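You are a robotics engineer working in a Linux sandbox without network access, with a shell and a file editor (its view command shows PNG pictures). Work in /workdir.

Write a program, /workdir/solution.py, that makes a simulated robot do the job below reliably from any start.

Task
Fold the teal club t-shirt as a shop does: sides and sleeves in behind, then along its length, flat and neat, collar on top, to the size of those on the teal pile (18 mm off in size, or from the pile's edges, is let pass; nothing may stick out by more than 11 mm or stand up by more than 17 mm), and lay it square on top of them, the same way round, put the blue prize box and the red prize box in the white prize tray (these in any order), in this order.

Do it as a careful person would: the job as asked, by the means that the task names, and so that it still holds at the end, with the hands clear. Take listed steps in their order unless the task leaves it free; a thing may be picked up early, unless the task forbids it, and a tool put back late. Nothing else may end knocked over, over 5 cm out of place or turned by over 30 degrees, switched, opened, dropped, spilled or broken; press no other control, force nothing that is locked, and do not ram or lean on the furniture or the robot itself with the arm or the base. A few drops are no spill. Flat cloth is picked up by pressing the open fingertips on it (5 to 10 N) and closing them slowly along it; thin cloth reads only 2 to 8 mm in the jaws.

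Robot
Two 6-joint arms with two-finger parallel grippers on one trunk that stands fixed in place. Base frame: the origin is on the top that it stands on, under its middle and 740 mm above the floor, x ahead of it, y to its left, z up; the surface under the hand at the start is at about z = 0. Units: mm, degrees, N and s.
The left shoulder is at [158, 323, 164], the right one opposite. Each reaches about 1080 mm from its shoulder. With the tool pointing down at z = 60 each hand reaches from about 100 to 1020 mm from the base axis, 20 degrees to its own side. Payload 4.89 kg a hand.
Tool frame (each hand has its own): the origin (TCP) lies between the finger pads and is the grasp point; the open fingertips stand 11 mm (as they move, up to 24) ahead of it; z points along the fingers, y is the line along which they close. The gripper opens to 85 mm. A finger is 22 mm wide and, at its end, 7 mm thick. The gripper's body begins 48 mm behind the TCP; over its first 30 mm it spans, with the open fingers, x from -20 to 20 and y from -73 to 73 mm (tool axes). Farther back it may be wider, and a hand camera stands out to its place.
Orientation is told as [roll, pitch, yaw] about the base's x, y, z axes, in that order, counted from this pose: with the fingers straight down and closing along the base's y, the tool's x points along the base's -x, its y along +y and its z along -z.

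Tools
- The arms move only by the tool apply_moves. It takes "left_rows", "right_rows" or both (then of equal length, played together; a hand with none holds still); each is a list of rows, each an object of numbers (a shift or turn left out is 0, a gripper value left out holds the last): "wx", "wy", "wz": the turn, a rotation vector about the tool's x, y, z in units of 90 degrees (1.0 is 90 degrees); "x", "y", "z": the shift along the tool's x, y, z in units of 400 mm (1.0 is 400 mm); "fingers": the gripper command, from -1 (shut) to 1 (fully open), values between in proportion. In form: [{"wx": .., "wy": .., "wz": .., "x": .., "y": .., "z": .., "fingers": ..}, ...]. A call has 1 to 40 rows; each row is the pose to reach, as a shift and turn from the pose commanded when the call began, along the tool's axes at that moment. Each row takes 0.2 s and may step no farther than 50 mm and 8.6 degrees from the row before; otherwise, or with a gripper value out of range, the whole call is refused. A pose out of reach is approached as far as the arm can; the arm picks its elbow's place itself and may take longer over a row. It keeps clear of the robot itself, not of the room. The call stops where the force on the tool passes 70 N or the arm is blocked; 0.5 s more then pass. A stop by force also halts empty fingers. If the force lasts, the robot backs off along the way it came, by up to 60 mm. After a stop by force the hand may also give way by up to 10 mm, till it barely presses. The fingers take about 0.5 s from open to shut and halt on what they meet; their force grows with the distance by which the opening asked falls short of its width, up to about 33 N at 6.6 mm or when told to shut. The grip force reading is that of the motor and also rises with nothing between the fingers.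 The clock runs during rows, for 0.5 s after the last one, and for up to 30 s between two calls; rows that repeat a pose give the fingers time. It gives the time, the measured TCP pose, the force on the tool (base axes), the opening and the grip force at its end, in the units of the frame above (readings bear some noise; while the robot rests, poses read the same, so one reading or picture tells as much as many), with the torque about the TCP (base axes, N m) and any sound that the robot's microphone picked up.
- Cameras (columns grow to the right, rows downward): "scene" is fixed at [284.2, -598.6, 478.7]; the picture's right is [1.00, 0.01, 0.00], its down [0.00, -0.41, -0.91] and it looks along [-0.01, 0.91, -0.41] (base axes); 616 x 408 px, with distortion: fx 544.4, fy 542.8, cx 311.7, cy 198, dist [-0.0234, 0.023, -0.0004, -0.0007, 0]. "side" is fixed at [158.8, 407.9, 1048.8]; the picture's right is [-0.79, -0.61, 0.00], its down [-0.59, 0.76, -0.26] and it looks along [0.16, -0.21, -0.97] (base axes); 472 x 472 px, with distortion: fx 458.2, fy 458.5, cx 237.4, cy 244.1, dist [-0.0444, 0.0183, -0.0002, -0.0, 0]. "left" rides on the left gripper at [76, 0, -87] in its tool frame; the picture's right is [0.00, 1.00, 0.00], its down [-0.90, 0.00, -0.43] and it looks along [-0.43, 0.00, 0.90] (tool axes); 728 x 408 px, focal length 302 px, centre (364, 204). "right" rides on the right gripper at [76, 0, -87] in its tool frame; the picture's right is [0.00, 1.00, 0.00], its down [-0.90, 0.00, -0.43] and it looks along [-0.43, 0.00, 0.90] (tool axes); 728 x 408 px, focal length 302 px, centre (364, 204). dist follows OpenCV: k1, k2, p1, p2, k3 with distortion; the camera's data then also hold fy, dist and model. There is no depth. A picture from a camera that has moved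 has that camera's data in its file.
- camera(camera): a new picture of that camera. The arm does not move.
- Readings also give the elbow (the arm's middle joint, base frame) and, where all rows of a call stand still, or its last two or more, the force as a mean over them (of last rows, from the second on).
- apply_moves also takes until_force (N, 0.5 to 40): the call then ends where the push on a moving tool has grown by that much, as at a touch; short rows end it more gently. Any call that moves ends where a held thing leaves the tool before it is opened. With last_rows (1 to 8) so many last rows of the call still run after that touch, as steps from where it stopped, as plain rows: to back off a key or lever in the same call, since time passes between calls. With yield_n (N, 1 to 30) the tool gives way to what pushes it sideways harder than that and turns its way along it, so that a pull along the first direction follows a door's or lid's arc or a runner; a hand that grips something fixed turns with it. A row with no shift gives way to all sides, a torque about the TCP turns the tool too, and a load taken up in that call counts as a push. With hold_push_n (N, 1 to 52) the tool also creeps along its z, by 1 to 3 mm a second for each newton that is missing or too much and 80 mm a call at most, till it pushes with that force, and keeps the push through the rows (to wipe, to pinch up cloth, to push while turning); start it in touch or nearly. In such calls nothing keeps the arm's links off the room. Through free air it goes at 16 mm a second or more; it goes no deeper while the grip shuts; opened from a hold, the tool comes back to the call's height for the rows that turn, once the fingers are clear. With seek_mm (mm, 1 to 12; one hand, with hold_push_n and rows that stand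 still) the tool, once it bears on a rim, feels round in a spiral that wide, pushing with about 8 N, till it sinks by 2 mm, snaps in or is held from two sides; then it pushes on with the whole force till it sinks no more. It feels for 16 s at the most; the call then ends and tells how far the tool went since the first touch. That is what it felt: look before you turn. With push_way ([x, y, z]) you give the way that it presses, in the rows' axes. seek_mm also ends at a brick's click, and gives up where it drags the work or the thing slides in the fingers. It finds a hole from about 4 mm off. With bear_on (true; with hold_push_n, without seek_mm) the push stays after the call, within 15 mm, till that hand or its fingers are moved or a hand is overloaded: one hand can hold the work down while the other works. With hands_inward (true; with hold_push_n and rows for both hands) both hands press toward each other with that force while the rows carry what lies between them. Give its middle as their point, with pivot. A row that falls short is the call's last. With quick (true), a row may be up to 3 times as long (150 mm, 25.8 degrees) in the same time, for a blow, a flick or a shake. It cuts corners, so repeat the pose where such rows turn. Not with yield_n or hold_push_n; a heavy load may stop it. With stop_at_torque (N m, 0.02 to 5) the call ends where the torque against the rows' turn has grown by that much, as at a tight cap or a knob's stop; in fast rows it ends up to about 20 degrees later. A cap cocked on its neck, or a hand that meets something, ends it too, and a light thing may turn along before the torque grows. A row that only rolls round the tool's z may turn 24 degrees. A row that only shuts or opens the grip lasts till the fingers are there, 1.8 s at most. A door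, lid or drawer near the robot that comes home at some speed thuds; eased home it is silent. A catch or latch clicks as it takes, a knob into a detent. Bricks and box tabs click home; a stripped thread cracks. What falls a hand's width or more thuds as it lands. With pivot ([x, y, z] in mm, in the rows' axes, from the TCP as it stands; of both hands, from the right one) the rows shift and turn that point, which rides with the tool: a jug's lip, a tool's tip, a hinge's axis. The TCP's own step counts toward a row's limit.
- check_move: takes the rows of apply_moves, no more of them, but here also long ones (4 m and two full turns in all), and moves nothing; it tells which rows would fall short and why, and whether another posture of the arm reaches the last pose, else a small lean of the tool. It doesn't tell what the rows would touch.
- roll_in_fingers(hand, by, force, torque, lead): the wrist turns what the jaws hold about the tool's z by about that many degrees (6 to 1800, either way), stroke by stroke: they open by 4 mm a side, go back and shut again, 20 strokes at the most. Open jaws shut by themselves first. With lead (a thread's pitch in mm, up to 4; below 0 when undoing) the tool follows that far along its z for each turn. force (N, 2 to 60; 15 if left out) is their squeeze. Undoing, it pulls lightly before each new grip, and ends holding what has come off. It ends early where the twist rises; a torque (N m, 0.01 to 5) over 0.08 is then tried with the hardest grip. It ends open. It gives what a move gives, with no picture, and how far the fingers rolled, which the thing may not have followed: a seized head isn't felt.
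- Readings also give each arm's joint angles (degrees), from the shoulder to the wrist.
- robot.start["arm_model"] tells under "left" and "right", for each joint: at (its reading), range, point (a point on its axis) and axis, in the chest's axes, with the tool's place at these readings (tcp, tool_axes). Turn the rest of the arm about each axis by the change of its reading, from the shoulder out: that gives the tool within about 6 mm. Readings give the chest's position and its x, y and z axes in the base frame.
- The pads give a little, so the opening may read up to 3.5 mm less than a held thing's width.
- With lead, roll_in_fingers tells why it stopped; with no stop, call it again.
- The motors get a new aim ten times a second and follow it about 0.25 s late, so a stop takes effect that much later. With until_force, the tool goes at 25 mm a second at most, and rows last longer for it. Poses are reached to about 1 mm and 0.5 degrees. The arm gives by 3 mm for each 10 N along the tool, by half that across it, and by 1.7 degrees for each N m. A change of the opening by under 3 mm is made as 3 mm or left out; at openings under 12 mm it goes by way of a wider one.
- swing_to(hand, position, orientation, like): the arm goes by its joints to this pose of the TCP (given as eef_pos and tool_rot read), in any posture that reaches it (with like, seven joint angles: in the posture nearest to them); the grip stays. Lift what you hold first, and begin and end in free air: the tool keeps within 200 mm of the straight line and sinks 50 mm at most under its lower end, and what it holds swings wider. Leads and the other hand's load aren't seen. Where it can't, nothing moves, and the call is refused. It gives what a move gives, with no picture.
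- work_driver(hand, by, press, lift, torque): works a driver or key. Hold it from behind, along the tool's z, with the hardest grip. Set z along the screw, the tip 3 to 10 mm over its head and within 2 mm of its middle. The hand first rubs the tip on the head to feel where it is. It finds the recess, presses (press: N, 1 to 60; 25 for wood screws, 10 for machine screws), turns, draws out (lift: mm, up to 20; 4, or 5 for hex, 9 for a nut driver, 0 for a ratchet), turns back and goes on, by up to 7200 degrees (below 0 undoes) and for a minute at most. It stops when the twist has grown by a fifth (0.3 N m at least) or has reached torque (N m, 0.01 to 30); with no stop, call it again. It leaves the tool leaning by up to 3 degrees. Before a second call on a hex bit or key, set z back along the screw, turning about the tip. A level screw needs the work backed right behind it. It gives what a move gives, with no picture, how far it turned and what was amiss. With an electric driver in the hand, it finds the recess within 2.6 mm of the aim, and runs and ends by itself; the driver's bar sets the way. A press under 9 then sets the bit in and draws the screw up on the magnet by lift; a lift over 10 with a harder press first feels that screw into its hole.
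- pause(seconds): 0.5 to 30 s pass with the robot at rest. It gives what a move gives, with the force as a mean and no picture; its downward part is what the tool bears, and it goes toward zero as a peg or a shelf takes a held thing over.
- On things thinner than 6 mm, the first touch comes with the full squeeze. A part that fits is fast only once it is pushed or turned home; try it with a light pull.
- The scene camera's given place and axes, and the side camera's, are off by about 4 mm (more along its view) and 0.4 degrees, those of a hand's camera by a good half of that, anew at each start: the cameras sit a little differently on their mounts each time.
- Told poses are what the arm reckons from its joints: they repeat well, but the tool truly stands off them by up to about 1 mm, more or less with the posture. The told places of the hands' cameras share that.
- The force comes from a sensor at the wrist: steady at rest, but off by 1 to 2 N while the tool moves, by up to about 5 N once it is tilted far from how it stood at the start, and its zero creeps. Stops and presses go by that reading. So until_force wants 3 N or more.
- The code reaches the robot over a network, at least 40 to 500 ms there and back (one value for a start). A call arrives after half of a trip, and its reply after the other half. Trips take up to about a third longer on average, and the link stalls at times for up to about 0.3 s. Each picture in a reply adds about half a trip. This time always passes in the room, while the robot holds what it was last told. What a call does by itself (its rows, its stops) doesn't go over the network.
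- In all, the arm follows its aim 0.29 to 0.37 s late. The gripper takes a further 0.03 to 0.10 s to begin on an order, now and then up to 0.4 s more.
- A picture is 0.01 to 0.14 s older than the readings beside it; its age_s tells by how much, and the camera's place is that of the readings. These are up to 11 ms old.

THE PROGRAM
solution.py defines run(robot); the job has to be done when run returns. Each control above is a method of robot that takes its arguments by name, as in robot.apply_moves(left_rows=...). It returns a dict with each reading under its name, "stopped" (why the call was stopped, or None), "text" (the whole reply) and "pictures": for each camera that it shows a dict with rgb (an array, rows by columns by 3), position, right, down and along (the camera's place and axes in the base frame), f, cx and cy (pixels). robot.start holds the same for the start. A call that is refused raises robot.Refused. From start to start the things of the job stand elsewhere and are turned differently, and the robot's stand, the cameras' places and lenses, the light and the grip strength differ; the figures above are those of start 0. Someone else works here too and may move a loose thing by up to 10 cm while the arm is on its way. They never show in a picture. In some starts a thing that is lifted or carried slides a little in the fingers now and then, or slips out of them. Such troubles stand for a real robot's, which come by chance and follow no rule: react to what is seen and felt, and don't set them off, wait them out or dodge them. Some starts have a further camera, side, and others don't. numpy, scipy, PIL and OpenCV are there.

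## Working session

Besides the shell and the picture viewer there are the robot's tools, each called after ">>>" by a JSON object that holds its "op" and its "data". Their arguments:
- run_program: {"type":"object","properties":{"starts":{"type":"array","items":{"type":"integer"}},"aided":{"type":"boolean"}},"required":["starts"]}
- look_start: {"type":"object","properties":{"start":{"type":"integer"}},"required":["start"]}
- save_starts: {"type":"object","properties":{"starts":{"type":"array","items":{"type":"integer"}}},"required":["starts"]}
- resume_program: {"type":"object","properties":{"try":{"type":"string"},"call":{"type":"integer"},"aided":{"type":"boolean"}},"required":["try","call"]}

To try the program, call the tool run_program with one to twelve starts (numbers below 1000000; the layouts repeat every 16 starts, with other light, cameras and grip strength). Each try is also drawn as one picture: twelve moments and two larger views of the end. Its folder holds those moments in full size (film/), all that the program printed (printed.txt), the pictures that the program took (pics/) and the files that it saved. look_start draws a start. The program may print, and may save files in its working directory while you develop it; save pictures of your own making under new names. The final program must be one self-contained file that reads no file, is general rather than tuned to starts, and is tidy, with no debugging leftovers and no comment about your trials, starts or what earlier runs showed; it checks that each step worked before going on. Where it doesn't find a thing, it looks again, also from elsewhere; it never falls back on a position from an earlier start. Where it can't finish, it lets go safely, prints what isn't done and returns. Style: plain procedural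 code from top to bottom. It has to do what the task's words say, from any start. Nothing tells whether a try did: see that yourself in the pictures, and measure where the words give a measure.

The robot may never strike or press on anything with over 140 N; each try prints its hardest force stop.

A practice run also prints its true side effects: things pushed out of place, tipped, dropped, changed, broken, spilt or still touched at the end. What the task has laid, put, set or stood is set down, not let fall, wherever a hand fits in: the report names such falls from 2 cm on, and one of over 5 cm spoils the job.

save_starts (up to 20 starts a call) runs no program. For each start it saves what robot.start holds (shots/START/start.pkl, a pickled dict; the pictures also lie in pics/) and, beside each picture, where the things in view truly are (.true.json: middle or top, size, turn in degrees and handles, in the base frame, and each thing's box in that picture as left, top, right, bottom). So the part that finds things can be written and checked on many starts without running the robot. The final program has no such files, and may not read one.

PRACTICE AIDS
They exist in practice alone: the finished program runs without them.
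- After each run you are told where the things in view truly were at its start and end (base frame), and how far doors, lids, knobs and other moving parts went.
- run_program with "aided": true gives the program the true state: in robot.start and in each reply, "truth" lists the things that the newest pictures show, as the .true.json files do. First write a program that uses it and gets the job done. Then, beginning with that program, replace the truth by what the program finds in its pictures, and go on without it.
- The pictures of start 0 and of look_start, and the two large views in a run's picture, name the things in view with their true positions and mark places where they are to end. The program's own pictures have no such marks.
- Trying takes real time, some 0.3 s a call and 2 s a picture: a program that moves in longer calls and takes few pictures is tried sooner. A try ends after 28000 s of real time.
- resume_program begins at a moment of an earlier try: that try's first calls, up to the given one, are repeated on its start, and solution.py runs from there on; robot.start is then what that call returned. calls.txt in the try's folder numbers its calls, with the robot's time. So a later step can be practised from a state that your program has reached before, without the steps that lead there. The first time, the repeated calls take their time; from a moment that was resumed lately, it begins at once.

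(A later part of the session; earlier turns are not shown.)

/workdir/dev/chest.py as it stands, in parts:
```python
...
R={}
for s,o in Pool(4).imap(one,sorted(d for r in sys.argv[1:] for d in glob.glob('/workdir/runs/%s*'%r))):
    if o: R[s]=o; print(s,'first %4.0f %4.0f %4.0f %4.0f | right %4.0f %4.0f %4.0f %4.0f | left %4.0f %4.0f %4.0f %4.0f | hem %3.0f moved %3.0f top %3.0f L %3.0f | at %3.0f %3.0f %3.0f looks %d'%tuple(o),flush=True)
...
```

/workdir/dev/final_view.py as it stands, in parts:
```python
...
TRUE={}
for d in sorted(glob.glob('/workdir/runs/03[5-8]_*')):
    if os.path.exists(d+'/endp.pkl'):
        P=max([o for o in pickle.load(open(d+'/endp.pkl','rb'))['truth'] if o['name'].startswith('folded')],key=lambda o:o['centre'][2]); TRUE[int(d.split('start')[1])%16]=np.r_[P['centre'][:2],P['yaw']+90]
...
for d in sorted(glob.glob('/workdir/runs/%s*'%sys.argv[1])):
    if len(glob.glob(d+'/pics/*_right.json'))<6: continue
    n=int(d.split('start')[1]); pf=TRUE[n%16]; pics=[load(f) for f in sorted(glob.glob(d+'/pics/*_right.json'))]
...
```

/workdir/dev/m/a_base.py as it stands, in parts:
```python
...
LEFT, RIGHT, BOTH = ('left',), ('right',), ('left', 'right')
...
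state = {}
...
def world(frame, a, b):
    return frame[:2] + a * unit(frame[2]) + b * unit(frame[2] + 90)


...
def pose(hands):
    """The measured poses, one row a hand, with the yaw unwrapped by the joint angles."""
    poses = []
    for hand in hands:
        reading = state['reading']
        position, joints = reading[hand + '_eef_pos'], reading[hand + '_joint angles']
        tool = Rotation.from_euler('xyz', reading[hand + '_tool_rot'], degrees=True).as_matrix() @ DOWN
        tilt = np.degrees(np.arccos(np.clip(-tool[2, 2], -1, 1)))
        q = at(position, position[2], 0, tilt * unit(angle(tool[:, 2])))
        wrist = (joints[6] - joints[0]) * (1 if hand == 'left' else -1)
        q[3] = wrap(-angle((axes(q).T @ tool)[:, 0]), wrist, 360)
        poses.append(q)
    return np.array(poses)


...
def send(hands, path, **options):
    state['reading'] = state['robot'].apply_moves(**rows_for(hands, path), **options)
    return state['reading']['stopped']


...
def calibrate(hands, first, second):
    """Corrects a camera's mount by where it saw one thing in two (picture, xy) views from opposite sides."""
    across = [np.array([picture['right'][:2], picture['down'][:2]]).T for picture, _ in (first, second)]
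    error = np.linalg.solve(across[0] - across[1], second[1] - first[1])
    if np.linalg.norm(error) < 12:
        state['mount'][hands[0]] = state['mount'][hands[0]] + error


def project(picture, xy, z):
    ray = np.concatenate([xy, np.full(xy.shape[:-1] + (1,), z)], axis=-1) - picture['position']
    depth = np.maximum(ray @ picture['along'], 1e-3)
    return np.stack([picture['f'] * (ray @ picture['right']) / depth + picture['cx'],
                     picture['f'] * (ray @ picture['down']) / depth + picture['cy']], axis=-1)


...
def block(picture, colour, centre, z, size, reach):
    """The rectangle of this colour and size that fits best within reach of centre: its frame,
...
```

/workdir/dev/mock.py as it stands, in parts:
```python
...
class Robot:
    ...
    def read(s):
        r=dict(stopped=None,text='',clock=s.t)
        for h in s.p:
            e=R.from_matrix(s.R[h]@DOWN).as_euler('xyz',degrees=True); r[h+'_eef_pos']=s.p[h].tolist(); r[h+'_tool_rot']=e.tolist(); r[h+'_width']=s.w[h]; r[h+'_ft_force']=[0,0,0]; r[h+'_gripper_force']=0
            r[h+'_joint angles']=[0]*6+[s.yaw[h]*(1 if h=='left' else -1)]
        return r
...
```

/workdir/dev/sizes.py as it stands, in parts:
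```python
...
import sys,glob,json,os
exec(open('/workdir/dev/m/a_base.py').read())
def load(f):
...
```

View /workdir/v/t.png

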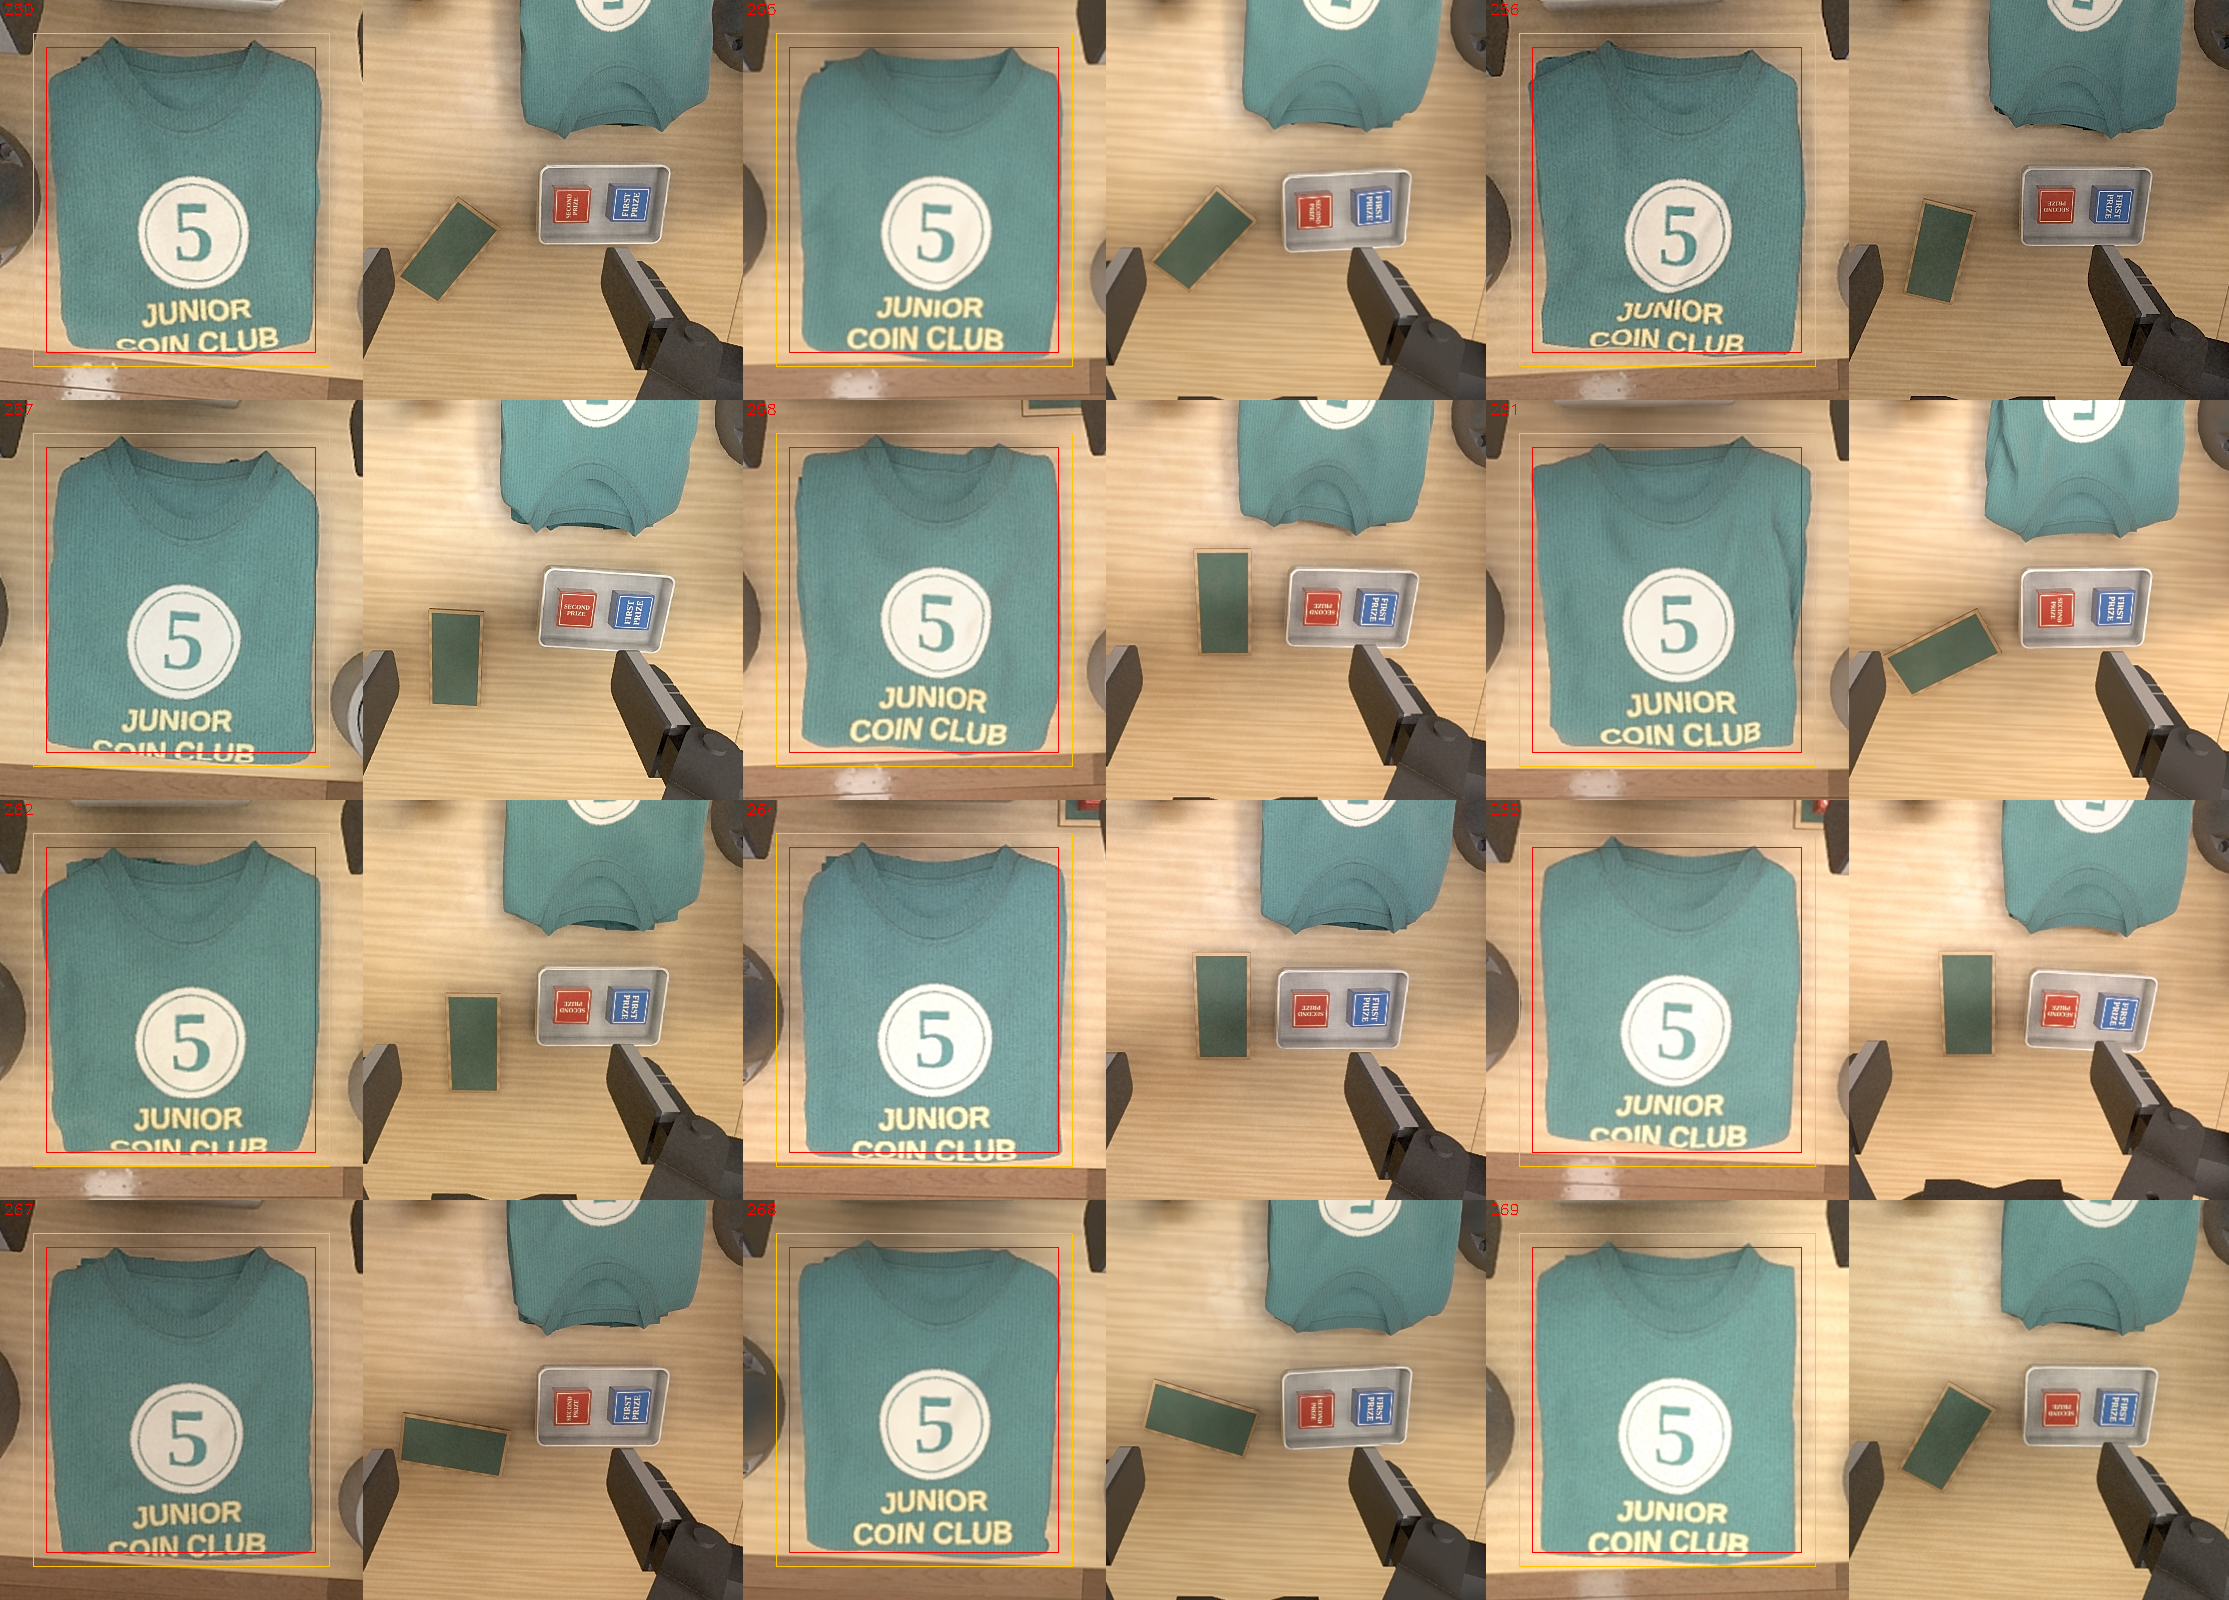

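```bash
cd /workdir; cat > dev/retries.py <<'EOF'
import sys,glob,json,numpy as np
for d in sorted(glob.glob('/workdir/runs/%s*'%sys.argv[1])):
    s=''
    for f in sorted(glob.glob(d+'/pics/*_left.json')+glob.glob(d+'/pics/*_right.json'))[2:]:
        p=json.load(open(f)); z=p['position'][2]; n=f.split('/')[-1][:3]
        if 'left' in f: c='O' if z>450 else 'h'
        else: c='P' if p['along'][2]<-0.9995 else 'F' if z>410 else 'c' if z>300 else 'b'
        s+=' %s%s'%(c,n.lstrip('0'))
    print(d[-3:],s)
EOF
python3 dev/retries.py 041
cat > dev/stereo.py <<'EOF'
#!/usr/bin/env python3
# stereo.py RUN : height of the laid shirt from two pictures of the right camera
import sys,glob,json,os,pickle
exec(open('/workdir/dev/m/a_base.py').read())
def load(f):
    p={k:np.array(v) if isinstance(v,list) else v for k,v in json.load(open(f)).items()}; p['rgb']=cv2.imread(f[:-5]+'.png')[:,:,::-1].copy(); return p
TRUE={}; TOP={}
for d in sorted(glob.glob('/workdir/runs/03[5-8]_*')):
    if os.path.exists(d+'/endp.pkl'):
        T=pickle.load(open(d+'/endp.pkl','rb'))['truth']
        P=max([o for o in T if o['name'].startswith('folded')],key=lambda o:o['centre'][2]); TRUE[int(d.split('start')[1])%16]=np.r_[P['centre'][:2],P['yaw']+90]
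        TOP[d]=[o.get('top_z') for o in T if o['name'].startswith('teal')]
def one(d):
    n=int(d.split('start')[1]); pf=TRUE[n%16]; pics=[load(f) for f in sorted(glob.glob(d+'/pics/*_right.json'))]
    k=[i for i,p in enumerate(pics) if p['right'][1]<-0.9][0]; state['mount']={'right':np.zeros(2)}
    calibrate(RIGHT,*[(p,block(p,'white',p['position'][:2],35,(171,113),25)[0][:2]) for p in pics[k:k+2]]); e=state['mount']['right']
    pics=[dict(p,position=p['position']+e[0]*p['right']+e[1]*p['down']) for p in pics]
    down=[i for i,p in enumerate(pics) if p['along'][2]<-0.9995 and np.linalg.norm(p['position'][:2]-pf[:2])<130]
    look=[i for i,p in enumerate(pics) if abs(p['position'][2]-420)<5 and abs(p['along'][2]+0.965)<0.01 and np.linalg.norm(p['position'][:2]-(190,90))<12]
    A,B=np.meshgrid(np.arange(135,-135,-1.),np.arange(120,-120,-1.),indexing='ij'); X=world(pf,A[...,None],B[...,None]); Z=np.arange(20,100,1.)
    def heights(p,qs):
        def hp(p):
            g=np.log(cv2.cvtColor(p['rgb'],cv2.COLOR_RGB2GRAY).astype('f4')+4); return np.clip(cv2.GaussianBlur(g,(0,0),0.8)-cv2.GaussianBlur(g,(0,0),4),-0.06,0.06)
        g1=hp(p); g2=np.mean([hp(q) for q in qs],0); q=qs[0]; S=[]; bl=lambda x:cv2.GaussianBlur(x,(0,0),7)
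        for z in Z:
            u=cv2.remap(g1,project(p,X,z).astype('f4'),None,cv2.INTER_CUBIC); v=cv2.remap(g2,project(q,X,z).astype('f4'),None,cv2.INTER_CUBIC)
            S.append(bl(u*v)/np.sqrt(bl(u*u)*bl(v*v)+1e-14))
        S=np.array(S); px=project(q,X,75); ok=(px[...,1]>14)&(S.max(0)>0.7)
        return Z[S.argmax(0)],ok
    h0,ok0=heights(pics[down[0]],[pics[look[0]]]); h,ok=heights(pics[down[-1]],[pics[i] for i in look if i>down[-1]])
    inner=(abs(B)<88)&(abs(A)<105); base=np.median(h0[ok0&inner&(A>0)&(A<70)]) if (ok0&inner&(A>0)&(A<70)).any() else np.nan; m=ok&inner
    im=cv2.applyColorMap(np.clip((h-40)*6,0,255).astype('u1'),cv2.COLORMAP_JET); im[~ok]=0; cv2.putText(im,str(n),(3,14),0,0.5,(255,255,255),1)
    return '%d pile %.0f cover %.2f median %.0f p95 %.0f p99 %.0f true top %s'%(n,base,m.sum()/inner.sum(),np.median(h[m]),np.percentile(h[m],95),np.percentile(h[m],99),TOP.get(d)),im
from multiprocessing import Pool
out=[]
for s,im in Pool(4).imap(one,sorted(d for r in sys.argv[1:] for d in glob.glob('/workdir/runs/%s*'%r))): print(s,flush=True); out.append(im)
out+=[0*out[0]]*(-len(out)%6)
cv2.imwrite('/workdir/v/t.png',np.vstack([np.hstack(out[i:i+6]) for i in range(0,len(out),6)]))
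EOF
python3 dev/stereo.py 038 041
```

```text
250  F4 F8 F12 P15 O20 O22 O27 O31 O33 O52 O62 h68 O74 O83 O95 O97 O105 F115 P129 P156 F158 b160 F172 b174 F185
255  F4 F8 F12 P14 O19 O22 O26 O30 O32 O49 O57 O66 h73 O79 O88 O99 O102 O109 F120 P134 P164 F166 b168 F180 b182 F193
256  F4 F8 F12 P14 O19 O22 O26 O30 O32 O49 O59 h65 O70 O80 O92 O94 O102 F112 P126 P134 P169 F171 b173 F185 b187 F198
257  F4 F8 F12 P14 O20 O22 O26 O30 O32 O50 O60 h66 O72 O82 O94 O97 O104 F114 P129 P159 F161 b163 F175 b177 F188
258  F4 F8 F12 P14 O19 O21 O25 O29 O31 O47 O55 O64 h72 O78 O88 O98 O100 O108 F117 P131 P161 F163 b165 F176 b179 F190
261  F4 F8 F12 P14 O19 O21 O25 O29 O31 O49 O57 O65 O74 h81 O87 O96 O105 O114 O126 O128 O135 F145 P159 P188 F190 b192 F203 b206 F217
262  F4 F8 F12 P14 O19 O22 O26 O30 O32 O49 O59 h65 O70 O79 O88 O99 O101 O109 F118 P132 P140 P170 F172 b174 F183 b185 F194 b196 F208 b210 F222 b224 F235
264  F4 F8 F12 P15 O20 O23 O27 O31 O33 O50 O58 O66 O75 h83 O88 O95 O104 O115 O117 O124 F135 P149 P178 F181 b183 F194 b196 F207
265  F4 F8 F12 P15 O20 O22 O26 O30 O32 O51 O62 h68 O73 O84 O96 O98 O106 F117 P132 P162 F164 b166 F177 b180 F191
267  F4 F8 F12 P14 O19 O22 O26 O30 O32 O49 O57 O66 h73 O78 O85 O94 O106 O108 O116 F126 P140 P170 F172 b174 F185 b188 F199
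268  F4 F8 F12 P14 O20 O22 O26 O30 O32 O47 O64 O72 O79 O89 h97 O103 O111 O121 O124 O131 F140 P154 P177 F179 b181 F192 b194 F205
269  F4 F8 F12 P14 O20 O22 O26 O30 O32 O51 O59 O68 h75 O80 O87 O95 O104 O115 O117 O125 F135 P149 P179 F181 b183 F194 b197 F208
223 pile 45 cover 0.10 median 73 p95 83 p99 85 true top [74.0]
224 pile 33 cover 0.08 median 56 p95 71 p99 74 true top [75.0]
226 pile 32 cover 0.41 median 63 p95 69 p99 70 true top [72.0]
227 pile 34 cover 0.26 median 60 p95 67 p99 68 true top [74.0]
228 pile 23 cover 0.16 median 56 p95 61 p99 63 true top [72.0]
229 pile 33 cover 0.20 median 69 p95 76 p99 76 true top [76.0]
230 pile 32 cover 0.16 median 63 p95 70 p99 74 true top [73.0]
231 pile 36 cover 0.01 median 56 p95 64 p99 65 true top [74.0]
232 pile 34 cover 0.17 median 59 p95 70 p99 71 true top [71.0]
234 pile 37 cover 0.34 median 69 p95 73 p99 73 true top [73.0]
235 pile 25 cover 0.28 median 50 p95 59 p99 65 true top [72.0]
236 pile 29 cover 0.24 median 57 p95 65 p99 65 true top [73.0]
250 pile 34 cover 0.13 median 63 p95 73 p99 74 true top None
255 pile 29 cover 0.34 median 60 p95 66 p99 67 true top None
256 pile 32 cover 0.09 median 60 p95 64 p99 65 true top None
257 pile 38 cover 0.32 median 67 p95 73 p99 73 true top None
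258 pile 32 cover 0.14 median 76 p95 82 p99 83 true top None
261 pile 37 cover 0.38 median 64 p95 77 p99 79 true top None
262 pile 30 cover 0.13 median 57 p95 64 p99 65 true top None
264 pile 37 cover 0.11 median 64 p95 71 p99 71 true top None
265 pile 25 cover 0.08 median 55 p95 63 p99 69 true top None
267 pile 35 cover 0.14 median 67 p95 73 p99 73 true top None
268 pile 33 cover 0.11 median 64 p95 77 p99 79 true top None
269 pile 41 cover 0.16 median 75 p95 80 p99 81 true top None
```

View /workdir/v/t.png

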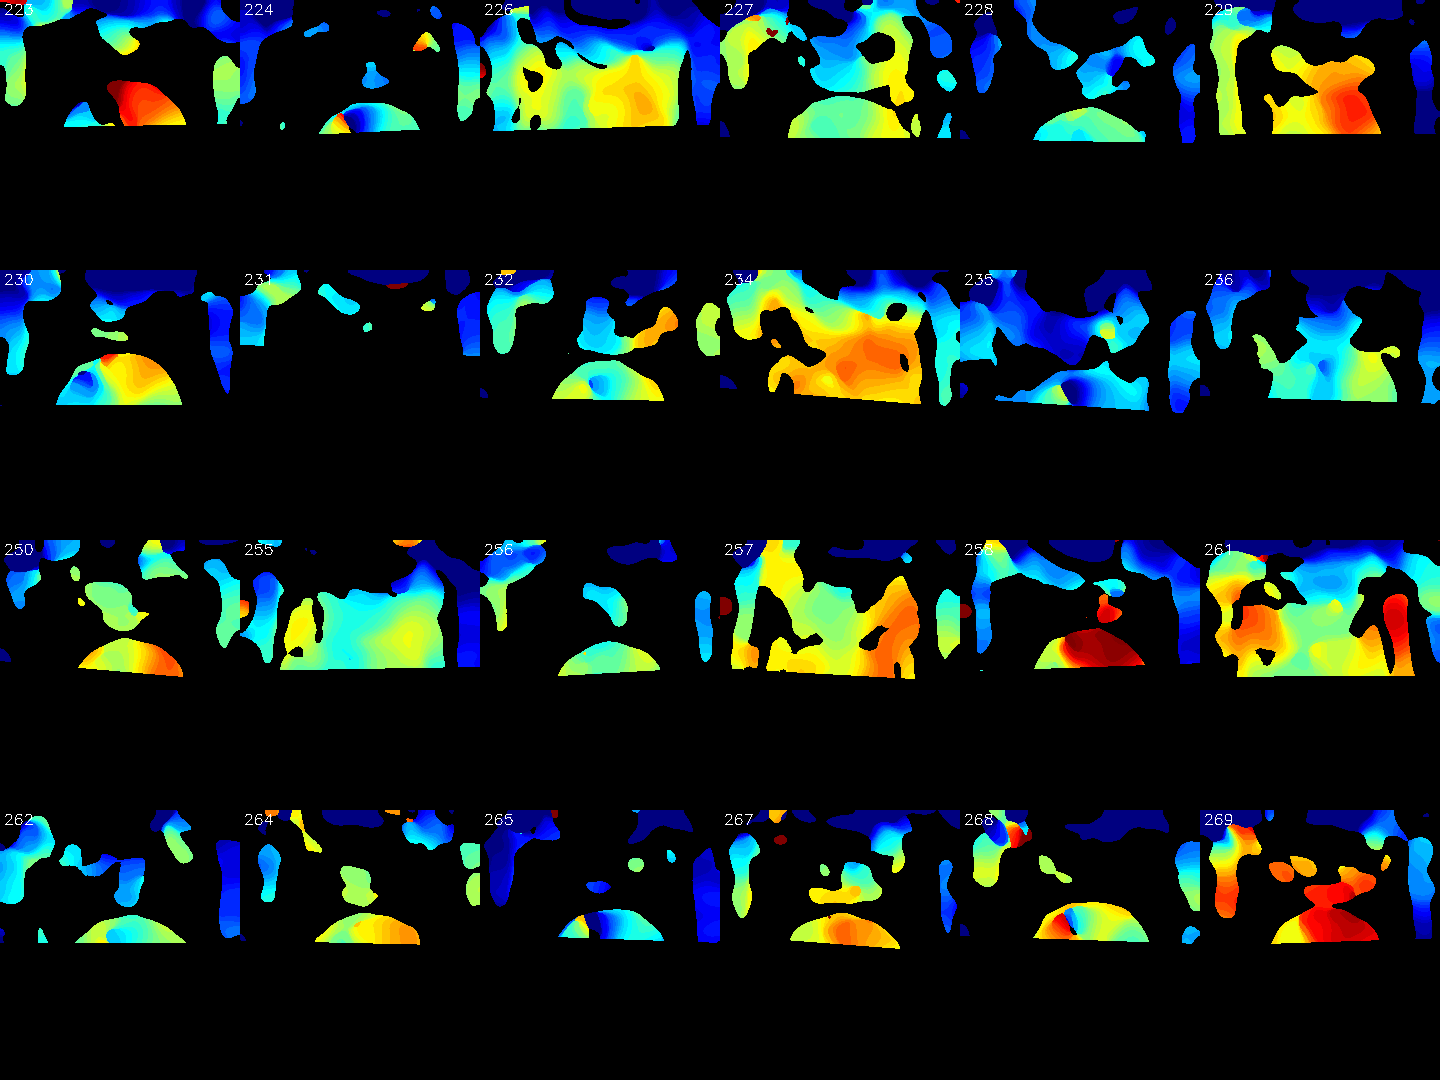

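```bash
cd /workdir; python3 - <<'EOF'
import cv2,numpy as np,glob,pickle
d='runs/041_start262/pics/'
ims=[]
for n in (172,174,183,185,194,196,208,210,222,224,235):
    im=cv2.imread(d+'%03d_right.png'%n)[:,104:624].copy(); cv2.putText(im,str(n),(4,20),0,0.7,(0,0,255),2); ims.append(im)
ims+=[0*ims[0]]
cv2.imwrite('v/t.png',np.vstack([np.hstack(ims[i:i+4]) for i in range(0,12,4)]))
for d in sorted(glob.glob('runs/038_*')):
    o=[o for o in pickle.load(open(d+'/endp.pkl','rb'))['truth'] if o['name'].startswith('teal')][0]
    print(d[-3:],o['top_z'],o['centre'][2],[c[2] for k,v in o.items() if 'corner' in k for c in v])
print(o)
EOF
sed -n '136,197p' runs/041_start262/calls.txt | tr '\n' ';' | sed 's/apply_moves/m/g'; echo; cat dev/m/x7.py; for n in 258 269 261 268; do tail -2 runs/041_start$n/calls.txt; done
```

```text
223 74.0 53.0 [49.0, 40.0, 42.0, 58.0, 43.0, 45.0, 51.0, 62.0]
224 75.0 52.0 [57.0, 47.0, 41.0, 49.0, 49.0, 50.0, 51.0, 59.0]
226 72.0 54.0 [58.0, 43.0, 48.0, 58.0, 46.0, 47.0, 53.0, 64.0]
227 74.0 52.0 [51.0, 55.0, 49.0, 62.0, 47.0, 54.0, 51.0, 59.0]
228 72.0 53.0 [44.0, 56.0, 48.0, 49.0, 49.0, 53.0, 51.0, 59.0]
229 76.0 54.0 [61.0, 45.0, 42.0, 40.0, 45.0, 50.0, 57.0, 69.0]
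230 73.0 53.0 [57.0, 51.0, 56.0, 47.0, 45.0, 47.0, 53.0, 69.0]
231 74.0 52.0 [50.0, 59.0, 45.0, 54.0, 50.0, 56.0, 51.0, 56.0]
232 71.0 53.0 [52.0, 55.0, 69.0, 53.0, 43.0, 58.0, 52.0, 62.0]
234 73.0 54.0 [58.0, 63.0, 43.0, 54.0, 52.0, 49.0, 56.0, 63.0]
235 72.0 53.0 [63.0, 58.0, 64.0, 44.0, 45.0, 49.0, 51.0, 57.0]
236 73.0 52.0 [61.0, 63.0, 25.0, 47.0, 47.0, 47.0, 55.0, 62.0]
{'name': 'teal club t-shirt', 'centre': [84.0, 213.0, 52.0], 'corners': [[-31.0, 299.0, 61.0], [-26.0, 115.0, 63.0], [207.0, 113.0, 25.0], [202.0, 320.0, 47.0]], 'top_z': 73.0, 'own_corners': [[178.0, 289.0, 47.0], [173.0, 157.0, 47.0], [146.0, 266.0, 55.0], [143.0, 178.0, 62.0]], 'lies_open': 0.28, 'neck': [213.0, 217.0, 23.0]}
136 299.8 s m;137 301.8 s m;138 301.9 s camera;139 303.8 s m;140 304.0 s camera;141 307.5 s m;142 307.7 s camera;143 309.1 s m;144 311.3 s m;145 313.0 s m;146 314.5 s m;147 316.3 s m;148 318.0 s m;149 320.2 s m;150 320.4 s camera;151 323.9 s m;152 324.1 s camera;153 325.5 s m;154 327.7 s m;155 329.7 s m;156 331.6 s m;157 333.3 s m;158 334.9 s m;159 337.0 s m;160 337.2 s camera;161 340.8 s m;162 340.9 s camera;163 342.3 s m;164 344.6 s m;165 346.5 s m;166 348.1 s m;167 349.4 s m;168 352.9 s m;169 356.9 s m;170 358.7 s m;171 360.4 s m;172 362.8 s m;173 363.0 s camera;174 366.6 s m;175 366.7 s camera;176 368.2 s m;177 370.4 s m;178 372.3 s m;179 373.9 s m;180 377.8 s m;181 381.9 s m;182 383.5 s m;183 385.6 s m;184 389.2 s m;185 389.4 s camera;186 392.7 s m;187 392.9 s camera;188 396.5 s m;189 398.7 s m;190 400.7 s m;191 402.2 s m;192 404.4 s m;193 408.3 s m;194 409.8 s m;195 412.0 s m;196 415.6 s m;197 415.8 s camera;
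def _ol(out, pile):
    a, b = out.T; t = truth(); P = max((o for o in D['truth'] or [] if o['name'].startswith('folded')), key=lambda o: o['centre'][2], default=None)
    f = lambda Q: [[*local(np.array(p[:2]), pile).round().astype(int).tolist(), int(p[2])] for p in Q]
    log('OUTLINE', ' '.join('%d:%.0f/%.0f' % (x, b[abs(a-x) < 15].max(), b[abs(a-x) < 15].min()) for x in (25, 65, 105, 145, 175, 205)), t and (t['top_z'], f(t['corners']), f(t['own_corners'][:2]+[t['neck']]), P and (P['centre'], P['yaw'])))
traced('outline_on', after=_ol)
def measure(tag):
    snap('right', tag); t = truth(); q = pose(BOTH); hf = np.r_[q[:, :2].mean(0), angle(q[0, :2]-q[1, :2])-90]
    f = lambda P: [[*local(np.array(p[:2]), hf).round().astype(int).tolist(), int(p[2])] for p in P]
    if t: log(tag, f(t['own_corners']+[t['neck']]), f(t['corners']))
traced('lay_on_pile', before=lambda p: measure('HANG0'))
157 341.5 s apply_moves
158 341.5 s camera
171 414.4 s apply_moves
172 414.6 s camera
181 383.0 s apply_moves
182 383.1 s camera
170 417.6 s apply_moves
171 417.8 s camera
```

View /workdir/v/t.png

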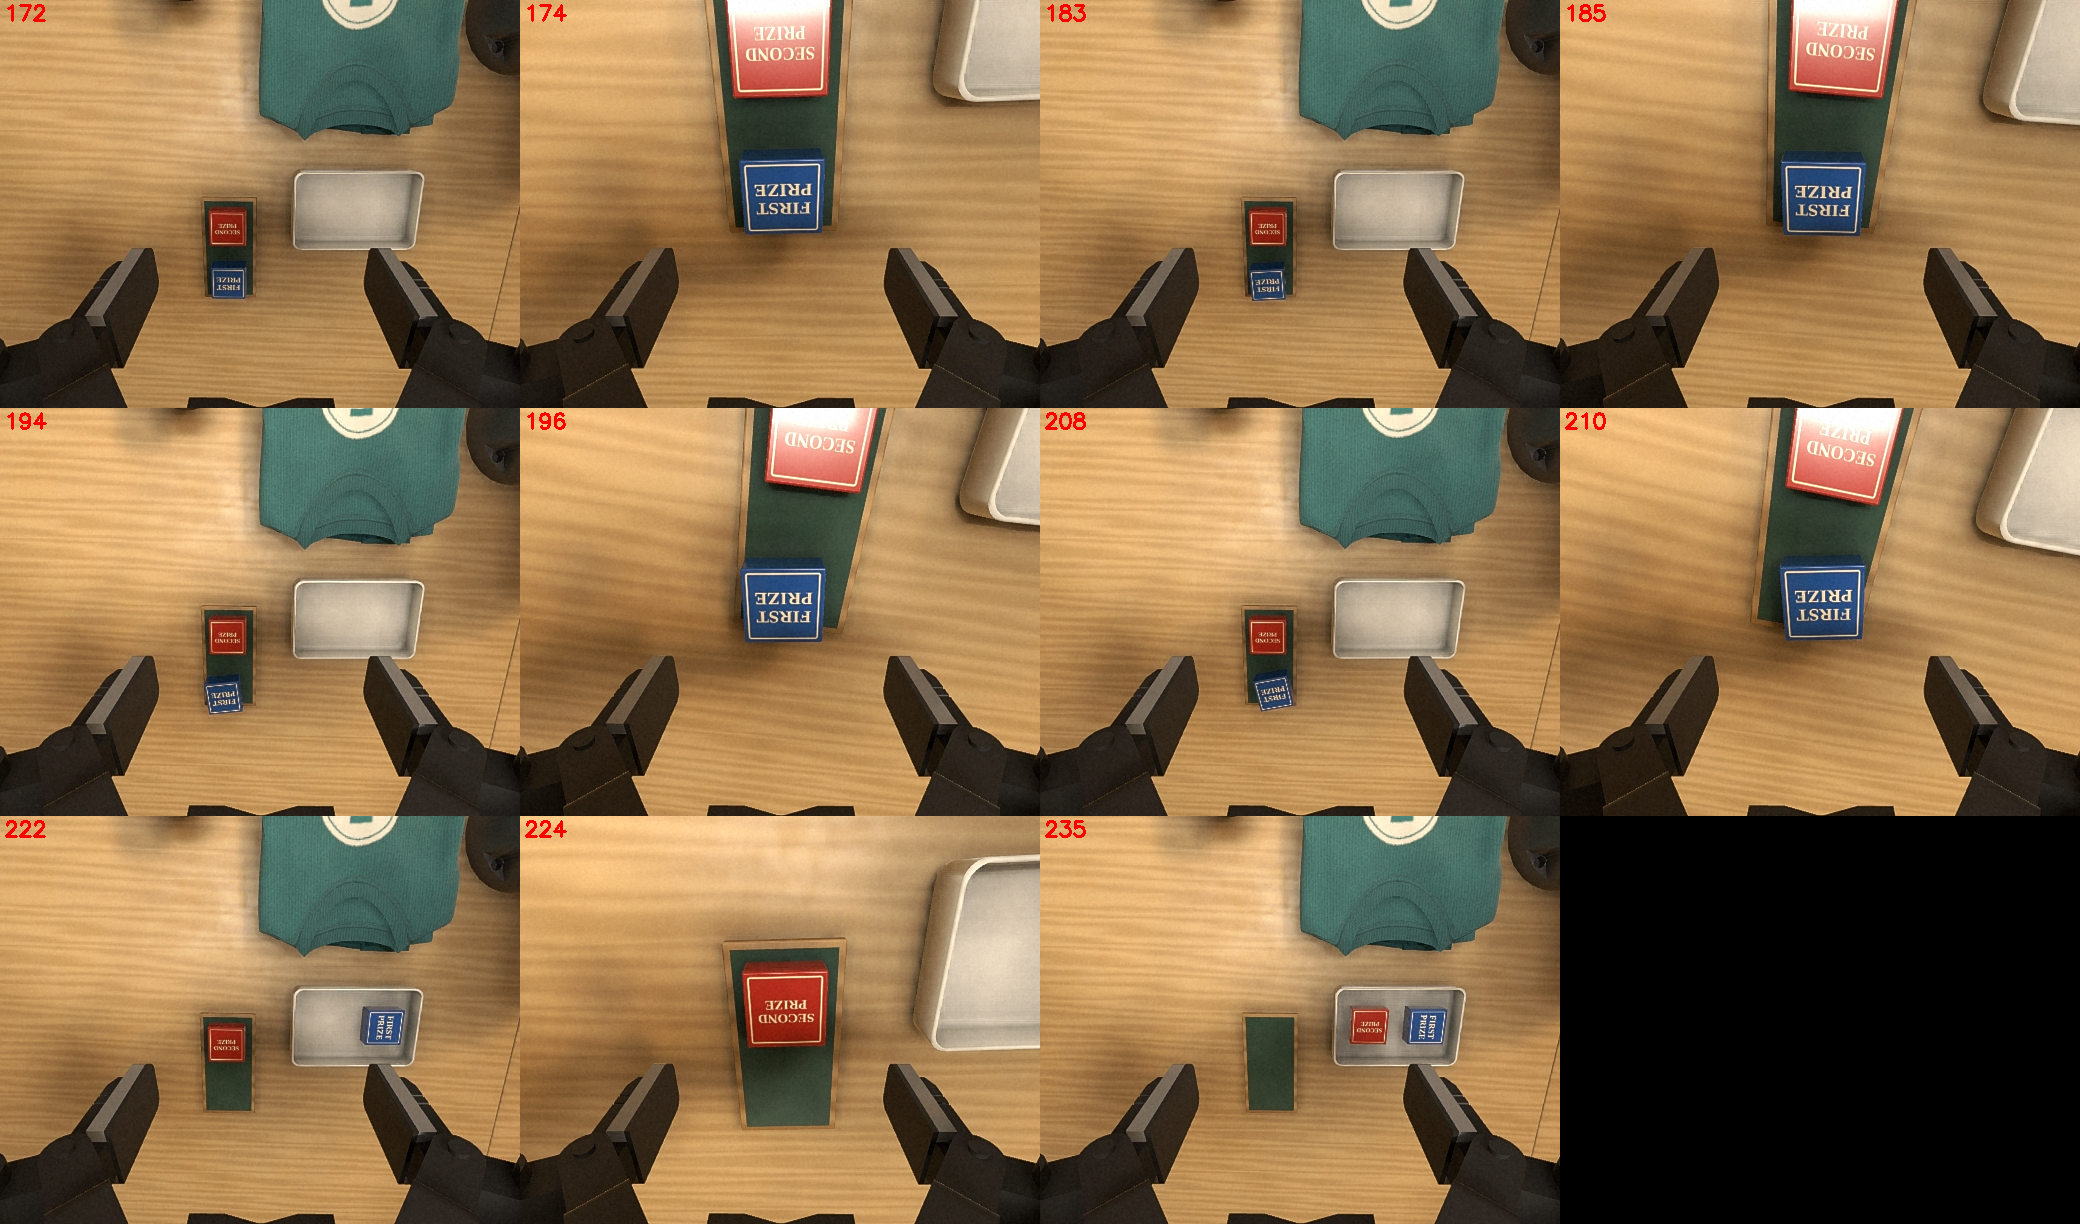

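```bash
cd /workdir; cp solution.py dev/solution_041.py; cat > solution.py <<'EOF'
def run(robot):
    seen = list(robot.start.get('truth') or [])
    for camera in ('scene', 'right'):
        seen += robot.camera(camera=camera).get('truth') or []
    for name in {thing['name'] + str(thing['centre']) for thing in seen if 't-shirt' in thing['name']}:
        print(next(thing for thing in seen if thing['name'] + str(thing['centre']) == name))
EOF
```

```text
(no output)
```

>>> {"op": "resume_program", "data": {"try": "041_start258", "call": 158, "aided": true}}

```text
start 258: the program crashed; ended at 342 s after 2 calls; force stops 0; side effects: none; picture: runs/042_start258/film.png
truly, at the start (base frame, mm): teal club t-shirt middle [473.0, 638.0, 2.0], its own corners (two of the hem, then the upper outer ends) [[214.0, 454.0, 2.0], [212.0, 819.0, 3.0], [598.0, 913.0, 3.0], [601.0, 364.0, 3.0]], the middle of its top edge [697.0, 639.0, 2.0], 100% lying open; blue prize box middle [357.0, 60.0, 20.0], turned -90.0 degrees; prize tray top [315.0, 233.0, 4.0], turned -92.0 degrees; red prize box middle [273.0, 60.0, 20.0], turned -90.0 degrees; prize board middle [315.0, 60.0, 4.0], turned -90.0 degrees; white prize tray middle [315.0, 233.0, 18.0], turned -92.0 degrees
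truly, at the end (base frame, mm): teal club t-shirt middle [74.0, 191.0, 54.0], its own corners (two of the hem, then the upper outer ends) [[188.0, 252.0, 46.0], [161.0, 136.0, 44.0], [122.0, 231.0, 52.0], [117.0, 136.0, 69.0]], the middle of its top edge [197.0, 173.0, 42.0], 28% lying open; blue prize box middle [316.0, 273.0, 16.0], turned -1.0 degrees; prize tray top [315.0, 233.0, 4.0], turned -92.0 degrees; red prize box middle [315.0, 196.0, 16.0], turned -91.0 degrees; prize board middle [315.0, 60.0, 4.0], turned -90.0 degrees; white prize tray middle [315.0, 233.0, 18.0], turned -92.0 degrees; folded club t-shirt middle [79.0, 193.0, 31.0], turned -92.0 degrees; folded club t-shirt middle [89.0, 195.0, 10.0], turned -94.0 degrees
Traceback (most recent call last):
  File "solution.py", line 6, in run
    print(next(thing for thing in seen if thing['name'] + str(thing['centre']) == name))
          ~~~~^^^^^^^^^^^^^^^^^^^^^^^^^^^^^^^^^^^^^^^^^^^^^^^^^^^^^^^^^^^^^^^^^^^^^^^^^
  File "solution.py", line 6, in <genexpr>
    print(next(thing for thing in seen if thing['name'] + str(thing['centre']) == name))
                                                              ~~~~~^^^^^^^^^^
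KeyError: 'centre'
```

>>> {"op": "resume_program", "data": {"try": "041_start261", "call": 182, "aided": true}}

```text
start 261: the program crashed; ended at 383 s after 2 calls; force stops 0; side effects: none; picture: runs/043_start261/film.png
truly, at the start (base frame, mm): teal club t-shirt middle [412.0, 650.0, 2.0], its own corners (two of the hem, then the upper outer ends) [[144.0, 479.0, 2.0], [161.0, 843.0, 3.0], [551.0, 918.0, 3.0], [526.0, 370.0, 3.0]], the middle of its top edge [636.0, 639.0, 2.0], 100% lying open; blue prize box middle [369.0, 58.0, 20.0], turned 28.0 degrees; prize tray top [309.0, 217.0, 4.0], turned -89.0 degrees; red prize box middle [409.0, -16.0, 20.0], turned 28.0 degrees; prize board middle [389.0, 21.0, 4.0], turned 28.0 degrees; white prize tray middle [309.0, 217.0, 18.0], turned -89.0 degrees; folded club t-shirt middle [86.0, 196.0, 31.0], turned -90.0 degrees; folded club t-shirt middle [95.0, 200.0, 10.0], turned -92.0 degrees
truly, at the end (base frame, mm): teal club t-shirt middle [85.0, 191.0, 53.0], its own corners (two of the hem, then the upper outer ends) [[184.0, 291.0, 43.0], [194.0, 132.0, 49.0], [145.0, 232.0, 47.0], [132.0, 149.0, 58.0]], the middle of its top edge [209.0, 195.0, 39.0], 27% lying open; blue prize box middle [309.0, 261.0, 16.0], turned 2.0 degrees; prize tray top [309.0, 217.0, 4.0], turned -89.0 degrees; red prize box middle [312.0, 181.0, 16.0], turned 2.0 degrees; white prize tray middle [309.0, 217.0, 18.0], turned -89.0 degrees; folded club t-shirt middle [86.0, 196.0, 31.0], turned -90.0 degrees; prize board middle [389.0, 21.0, 4.0], turned 28.0 degrees; folded club t-shirt middle [95.0, 200.0, 10.0], turned -92.0 degrees
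Traceback (most recent call last):
  File "solution.py", line 6, in run
    print(next(thing for thing in seen if thing['name'] + str(thing['centre']) == name))
          ~~~~^^^^^^^^^^^^^^^^^^^^^^^^^^^^^^^^^^^^^^^^^^^^^^^^^^^^^^^^^^^^^^^^^^^^^^^^^
  File "solution.py", line 6, in <genexpr>
    print(next(thing for thing in seen if thing['name'] + str(thing['centre']) == name))
                                                              ~~~~~^^^^^^^^^^
KeyError: 'centre'
```

>>> {"op": "resume_program", "data": {"try": "041_start269", "call": 172, "aided": true}}

```text
start 269: the program crashed; ended at 415 s after 2 calls; force stops 0; side effects: none; picture: runs/044_start269/film.png
truly, at the start (base frame, mm): teal club t-shirt middle [449.0, 625.0, 2.0], its own corners (two of the hem, then the upper outer ends) [[189.0, 443.0, 2.0], [189.0, 807.0, 3.0], [576.0, 900.0, 3.0], [576.0, 350.0, 3.0]], the middle of its top edge [673.0, 625.0, 2.0], 100% lying open; blue prize box middle [406.0, 3.0, 20.0], turned -120.0 degrees; prize tray top [310.0, 220.0, 4.0], turned -90.0 degrees; red prize box middle [333.0, 45.0, 20.0], turned -120.0 degrees; prize board middle [370.0, 24.0, 4.0], turned -120.0 degrees; white prize tray middle [310.0, 220.0, 18.0], turned -90.0 degrees
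truly, at the end (base frame, mm): teal club t-shirt middle [74.0, 208.0, 54.0], its own corners (two of the hem, then the upper outer ends) [[190.0, 252.0, 51.0], [177.0, 148.0, 43.0], [117.0, 262.0, 53.0], [117.0, 152.0, 67.0]], the middle of its top edge [199.0, 193.0, 43.0], 27% lying open; blue prize box middle [313.0, 263.0, 16.0], turned 0.0 degrees; prize tray top [310.0, 220.0, 4.0], turned -90.0 degrees; red prize box middle [315.0, 185.0, 16.0], turned -89.0 degrees; white prize tray middle [310.0, 220.0, 18.0], turned -90.0 degrees; prize board middle [370.0, 24.0, 4.0], turned -120.0 degrees; folded club t-shirt middle [86.0, 206.0, 31.0], turned -92.0 degrees; folded club t-shirt middle [95.0, 208.0, 10.0], turned -94.0 degrees
Traceback (most recent call last):
  File "solution.py", line 6, in run
    print(next(thing for thing in seen if thing['name'] + str(thing['centre']) == name))
          ~~~~^^^^^^^^^^^^^^^^^^^^^^^^^^^^^^^^^^^^^^^^^^^^^^^^^^^^^^^^^^^^^^^^^^^^^^^^^
  File "solution.py", line 6, in <genexpr>
    print(next(thing for thing in seen if thing['name'] + str(thing['centre']) == name))
                                                              ~~~~~^^^^^^^^^^
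KeyError: 'centre'
```

```bash
cd /workdir; cp dev/solution_041.py solution.py; cmp solution.py runs/041_start269/solution.py && echo restored
```

```text
restored
```

```bash
cd /workdir; cat > dev/measure.py <<'EOF'
def run(robot):
    for camera in ('scene', 'right'):
        for thing in robot.camera(camera=camera).get('truth') or []:
            if 't-shirt' in str(thing):
                print(camera, thing)
EOF
cp dev/measure.py solution.py
```

```text
(no output)
```

>>> {"op": "resume_program", "data": {"try": "041_start269", "call": 172, "aided": true}}

```text
start 269: the program ran to its end; ended at 415 s after 2 calls; force stops 0; side effects: none; picture: runs/045_start269/film.png
truly, at the start (base frame, mm): teal club t-shirt middle [449.0, 625.0, 2.0], its own corners (two of the hem, then the upper outer ends) [[189.0, 443.0, 2.0], [189.0, 807.0, 3.0], [576.0, 900.0, 3.0], [576.0, 350.0, 3.0]], the middle of its top edge [673.0, 625.0, 2.0], 100% lying open; blue prize box middle [406.0, 3.0, 20.0], turned -120.0 degrees; prize tray top [310.0, 220.0, 4.0], turned -90.0 degrees; red prize box middle [333.0, 45.0, 20.0], turned -120.0 degrees; prize board middle [370.0, 24.0, 4.0], turned -120.0 degrees; white prize tray middle [310.0, 220.0, 18.0], turned -90.0 degrees
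truly, at the end (base frame, mm): teal club t-shirt middle [74.0, 208.0, 54.0], its own corners (two of the hem, then the upper outer ends) [[190.0, 252.0, 51.0], [177.0, 148.0, 43.0], [117.0, 262.0, 53.0], [117.0, 152.0, 67.0]], the middle of its top edge [199.0, 193.0, 43.0], 27% lying open; blue prize box middle [313.0, 263.0, 16.0], turned 0.0 degrees; prize tray top [310.0, 220.0, 4.0], turned -90.0 degrees; red prize box middle [315.0, 185.0, 16.0], turned -89.0 degrees; white prize tray middle [310.0, 220.0, 18.0], turned -90.0 degrees; prize board middle [370.0, 24.0, 4.0], turned -120.0 degrees; folded club t-shirt middle [86.0, 206.0, 31.0], turned -92.0 degrees; folded club t-shirt middle [95.0, 208.0, 10.0], turned -94.0 degrees
scene {'name': 'teal club t-shirt', 'centre': [74.0, 208.0, 54.0], 'corners': [[-35.0, 111.0, 63.0], [188.0, 101.0, 49.0], [188.0, 305.0, 48.0], [-25.0, 304.0, 59.0]], 'top_z': 73.0, 'own_corners': [[190.0, 252.0, 51.0], [177.0, 148.0, 43.0], [117.0, 262.0, 53.0], [117.0, 152.0, 67.0]], 'lies_open': 0.27, 'neck': [199.0, 193.0, 43.0]}
scene {'name': 'folded club t-shirt', 'centre': [86.0, 206.0, 31.0], 'size': [215.0, 244.0, 21.0], 'yaw': -92.0, 'tilt': 0, 'foot_top_z': [21.0, 41.0]}
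scene {'name': 'folded club t-shirt', 'centre': [95.0, 208.0, 10.0], 'size': [215.0, 244.0, 21.0], 'yaw': -94.0, 'tilt': 0, 'foot_top_z': [-2.0, 22.0]}
right {'name': 'teal club t-shirt', 'centre': [74.0, 208.0, 54.0], 'corners': [[-35.0, 111.0, 63.0], [188.0, 101.0, 49.0], [188.0, 305.0, 48.0], [-25.0, 304.0, 59.0]], 'top_z': 73.0, 'own_corners': [[190.0, 252.0, 51.0], [177.0, 148.0, 43.0], [117.0, 262.0, 53.0], [117.0, 152.0, 67.0]], 'lies_open': 0.27, 'neck': [199.0, 193.0, 43.0]}
right {'name': 'folded club t-shirt', 'centre': [86.0, 206.0, 31.0], 'size': [215.0, 244.0, 21.0], 'yaw': -92.0, 'tilt': 0, 'foot_top_z': [21.0, 41.0]}
right {'name': 'folded club t-shirt', 'centre': [95.0, 208.0, 10.0], 'size': [215.0, 244.0, 21.0], 'yaw': -94.0, 'tilt': 0, 'foot_top_z': [-2.0, 22.0]}
```

```bash
cd /workdir; cp dev/solution_041.py solution.py; cmp solution.py runs/041_start269/solution.py && echo restored
```

```text
restored
```

```bash
cd /workdir; cp dev/measure.py solution.py
```

```text
(no output)
```

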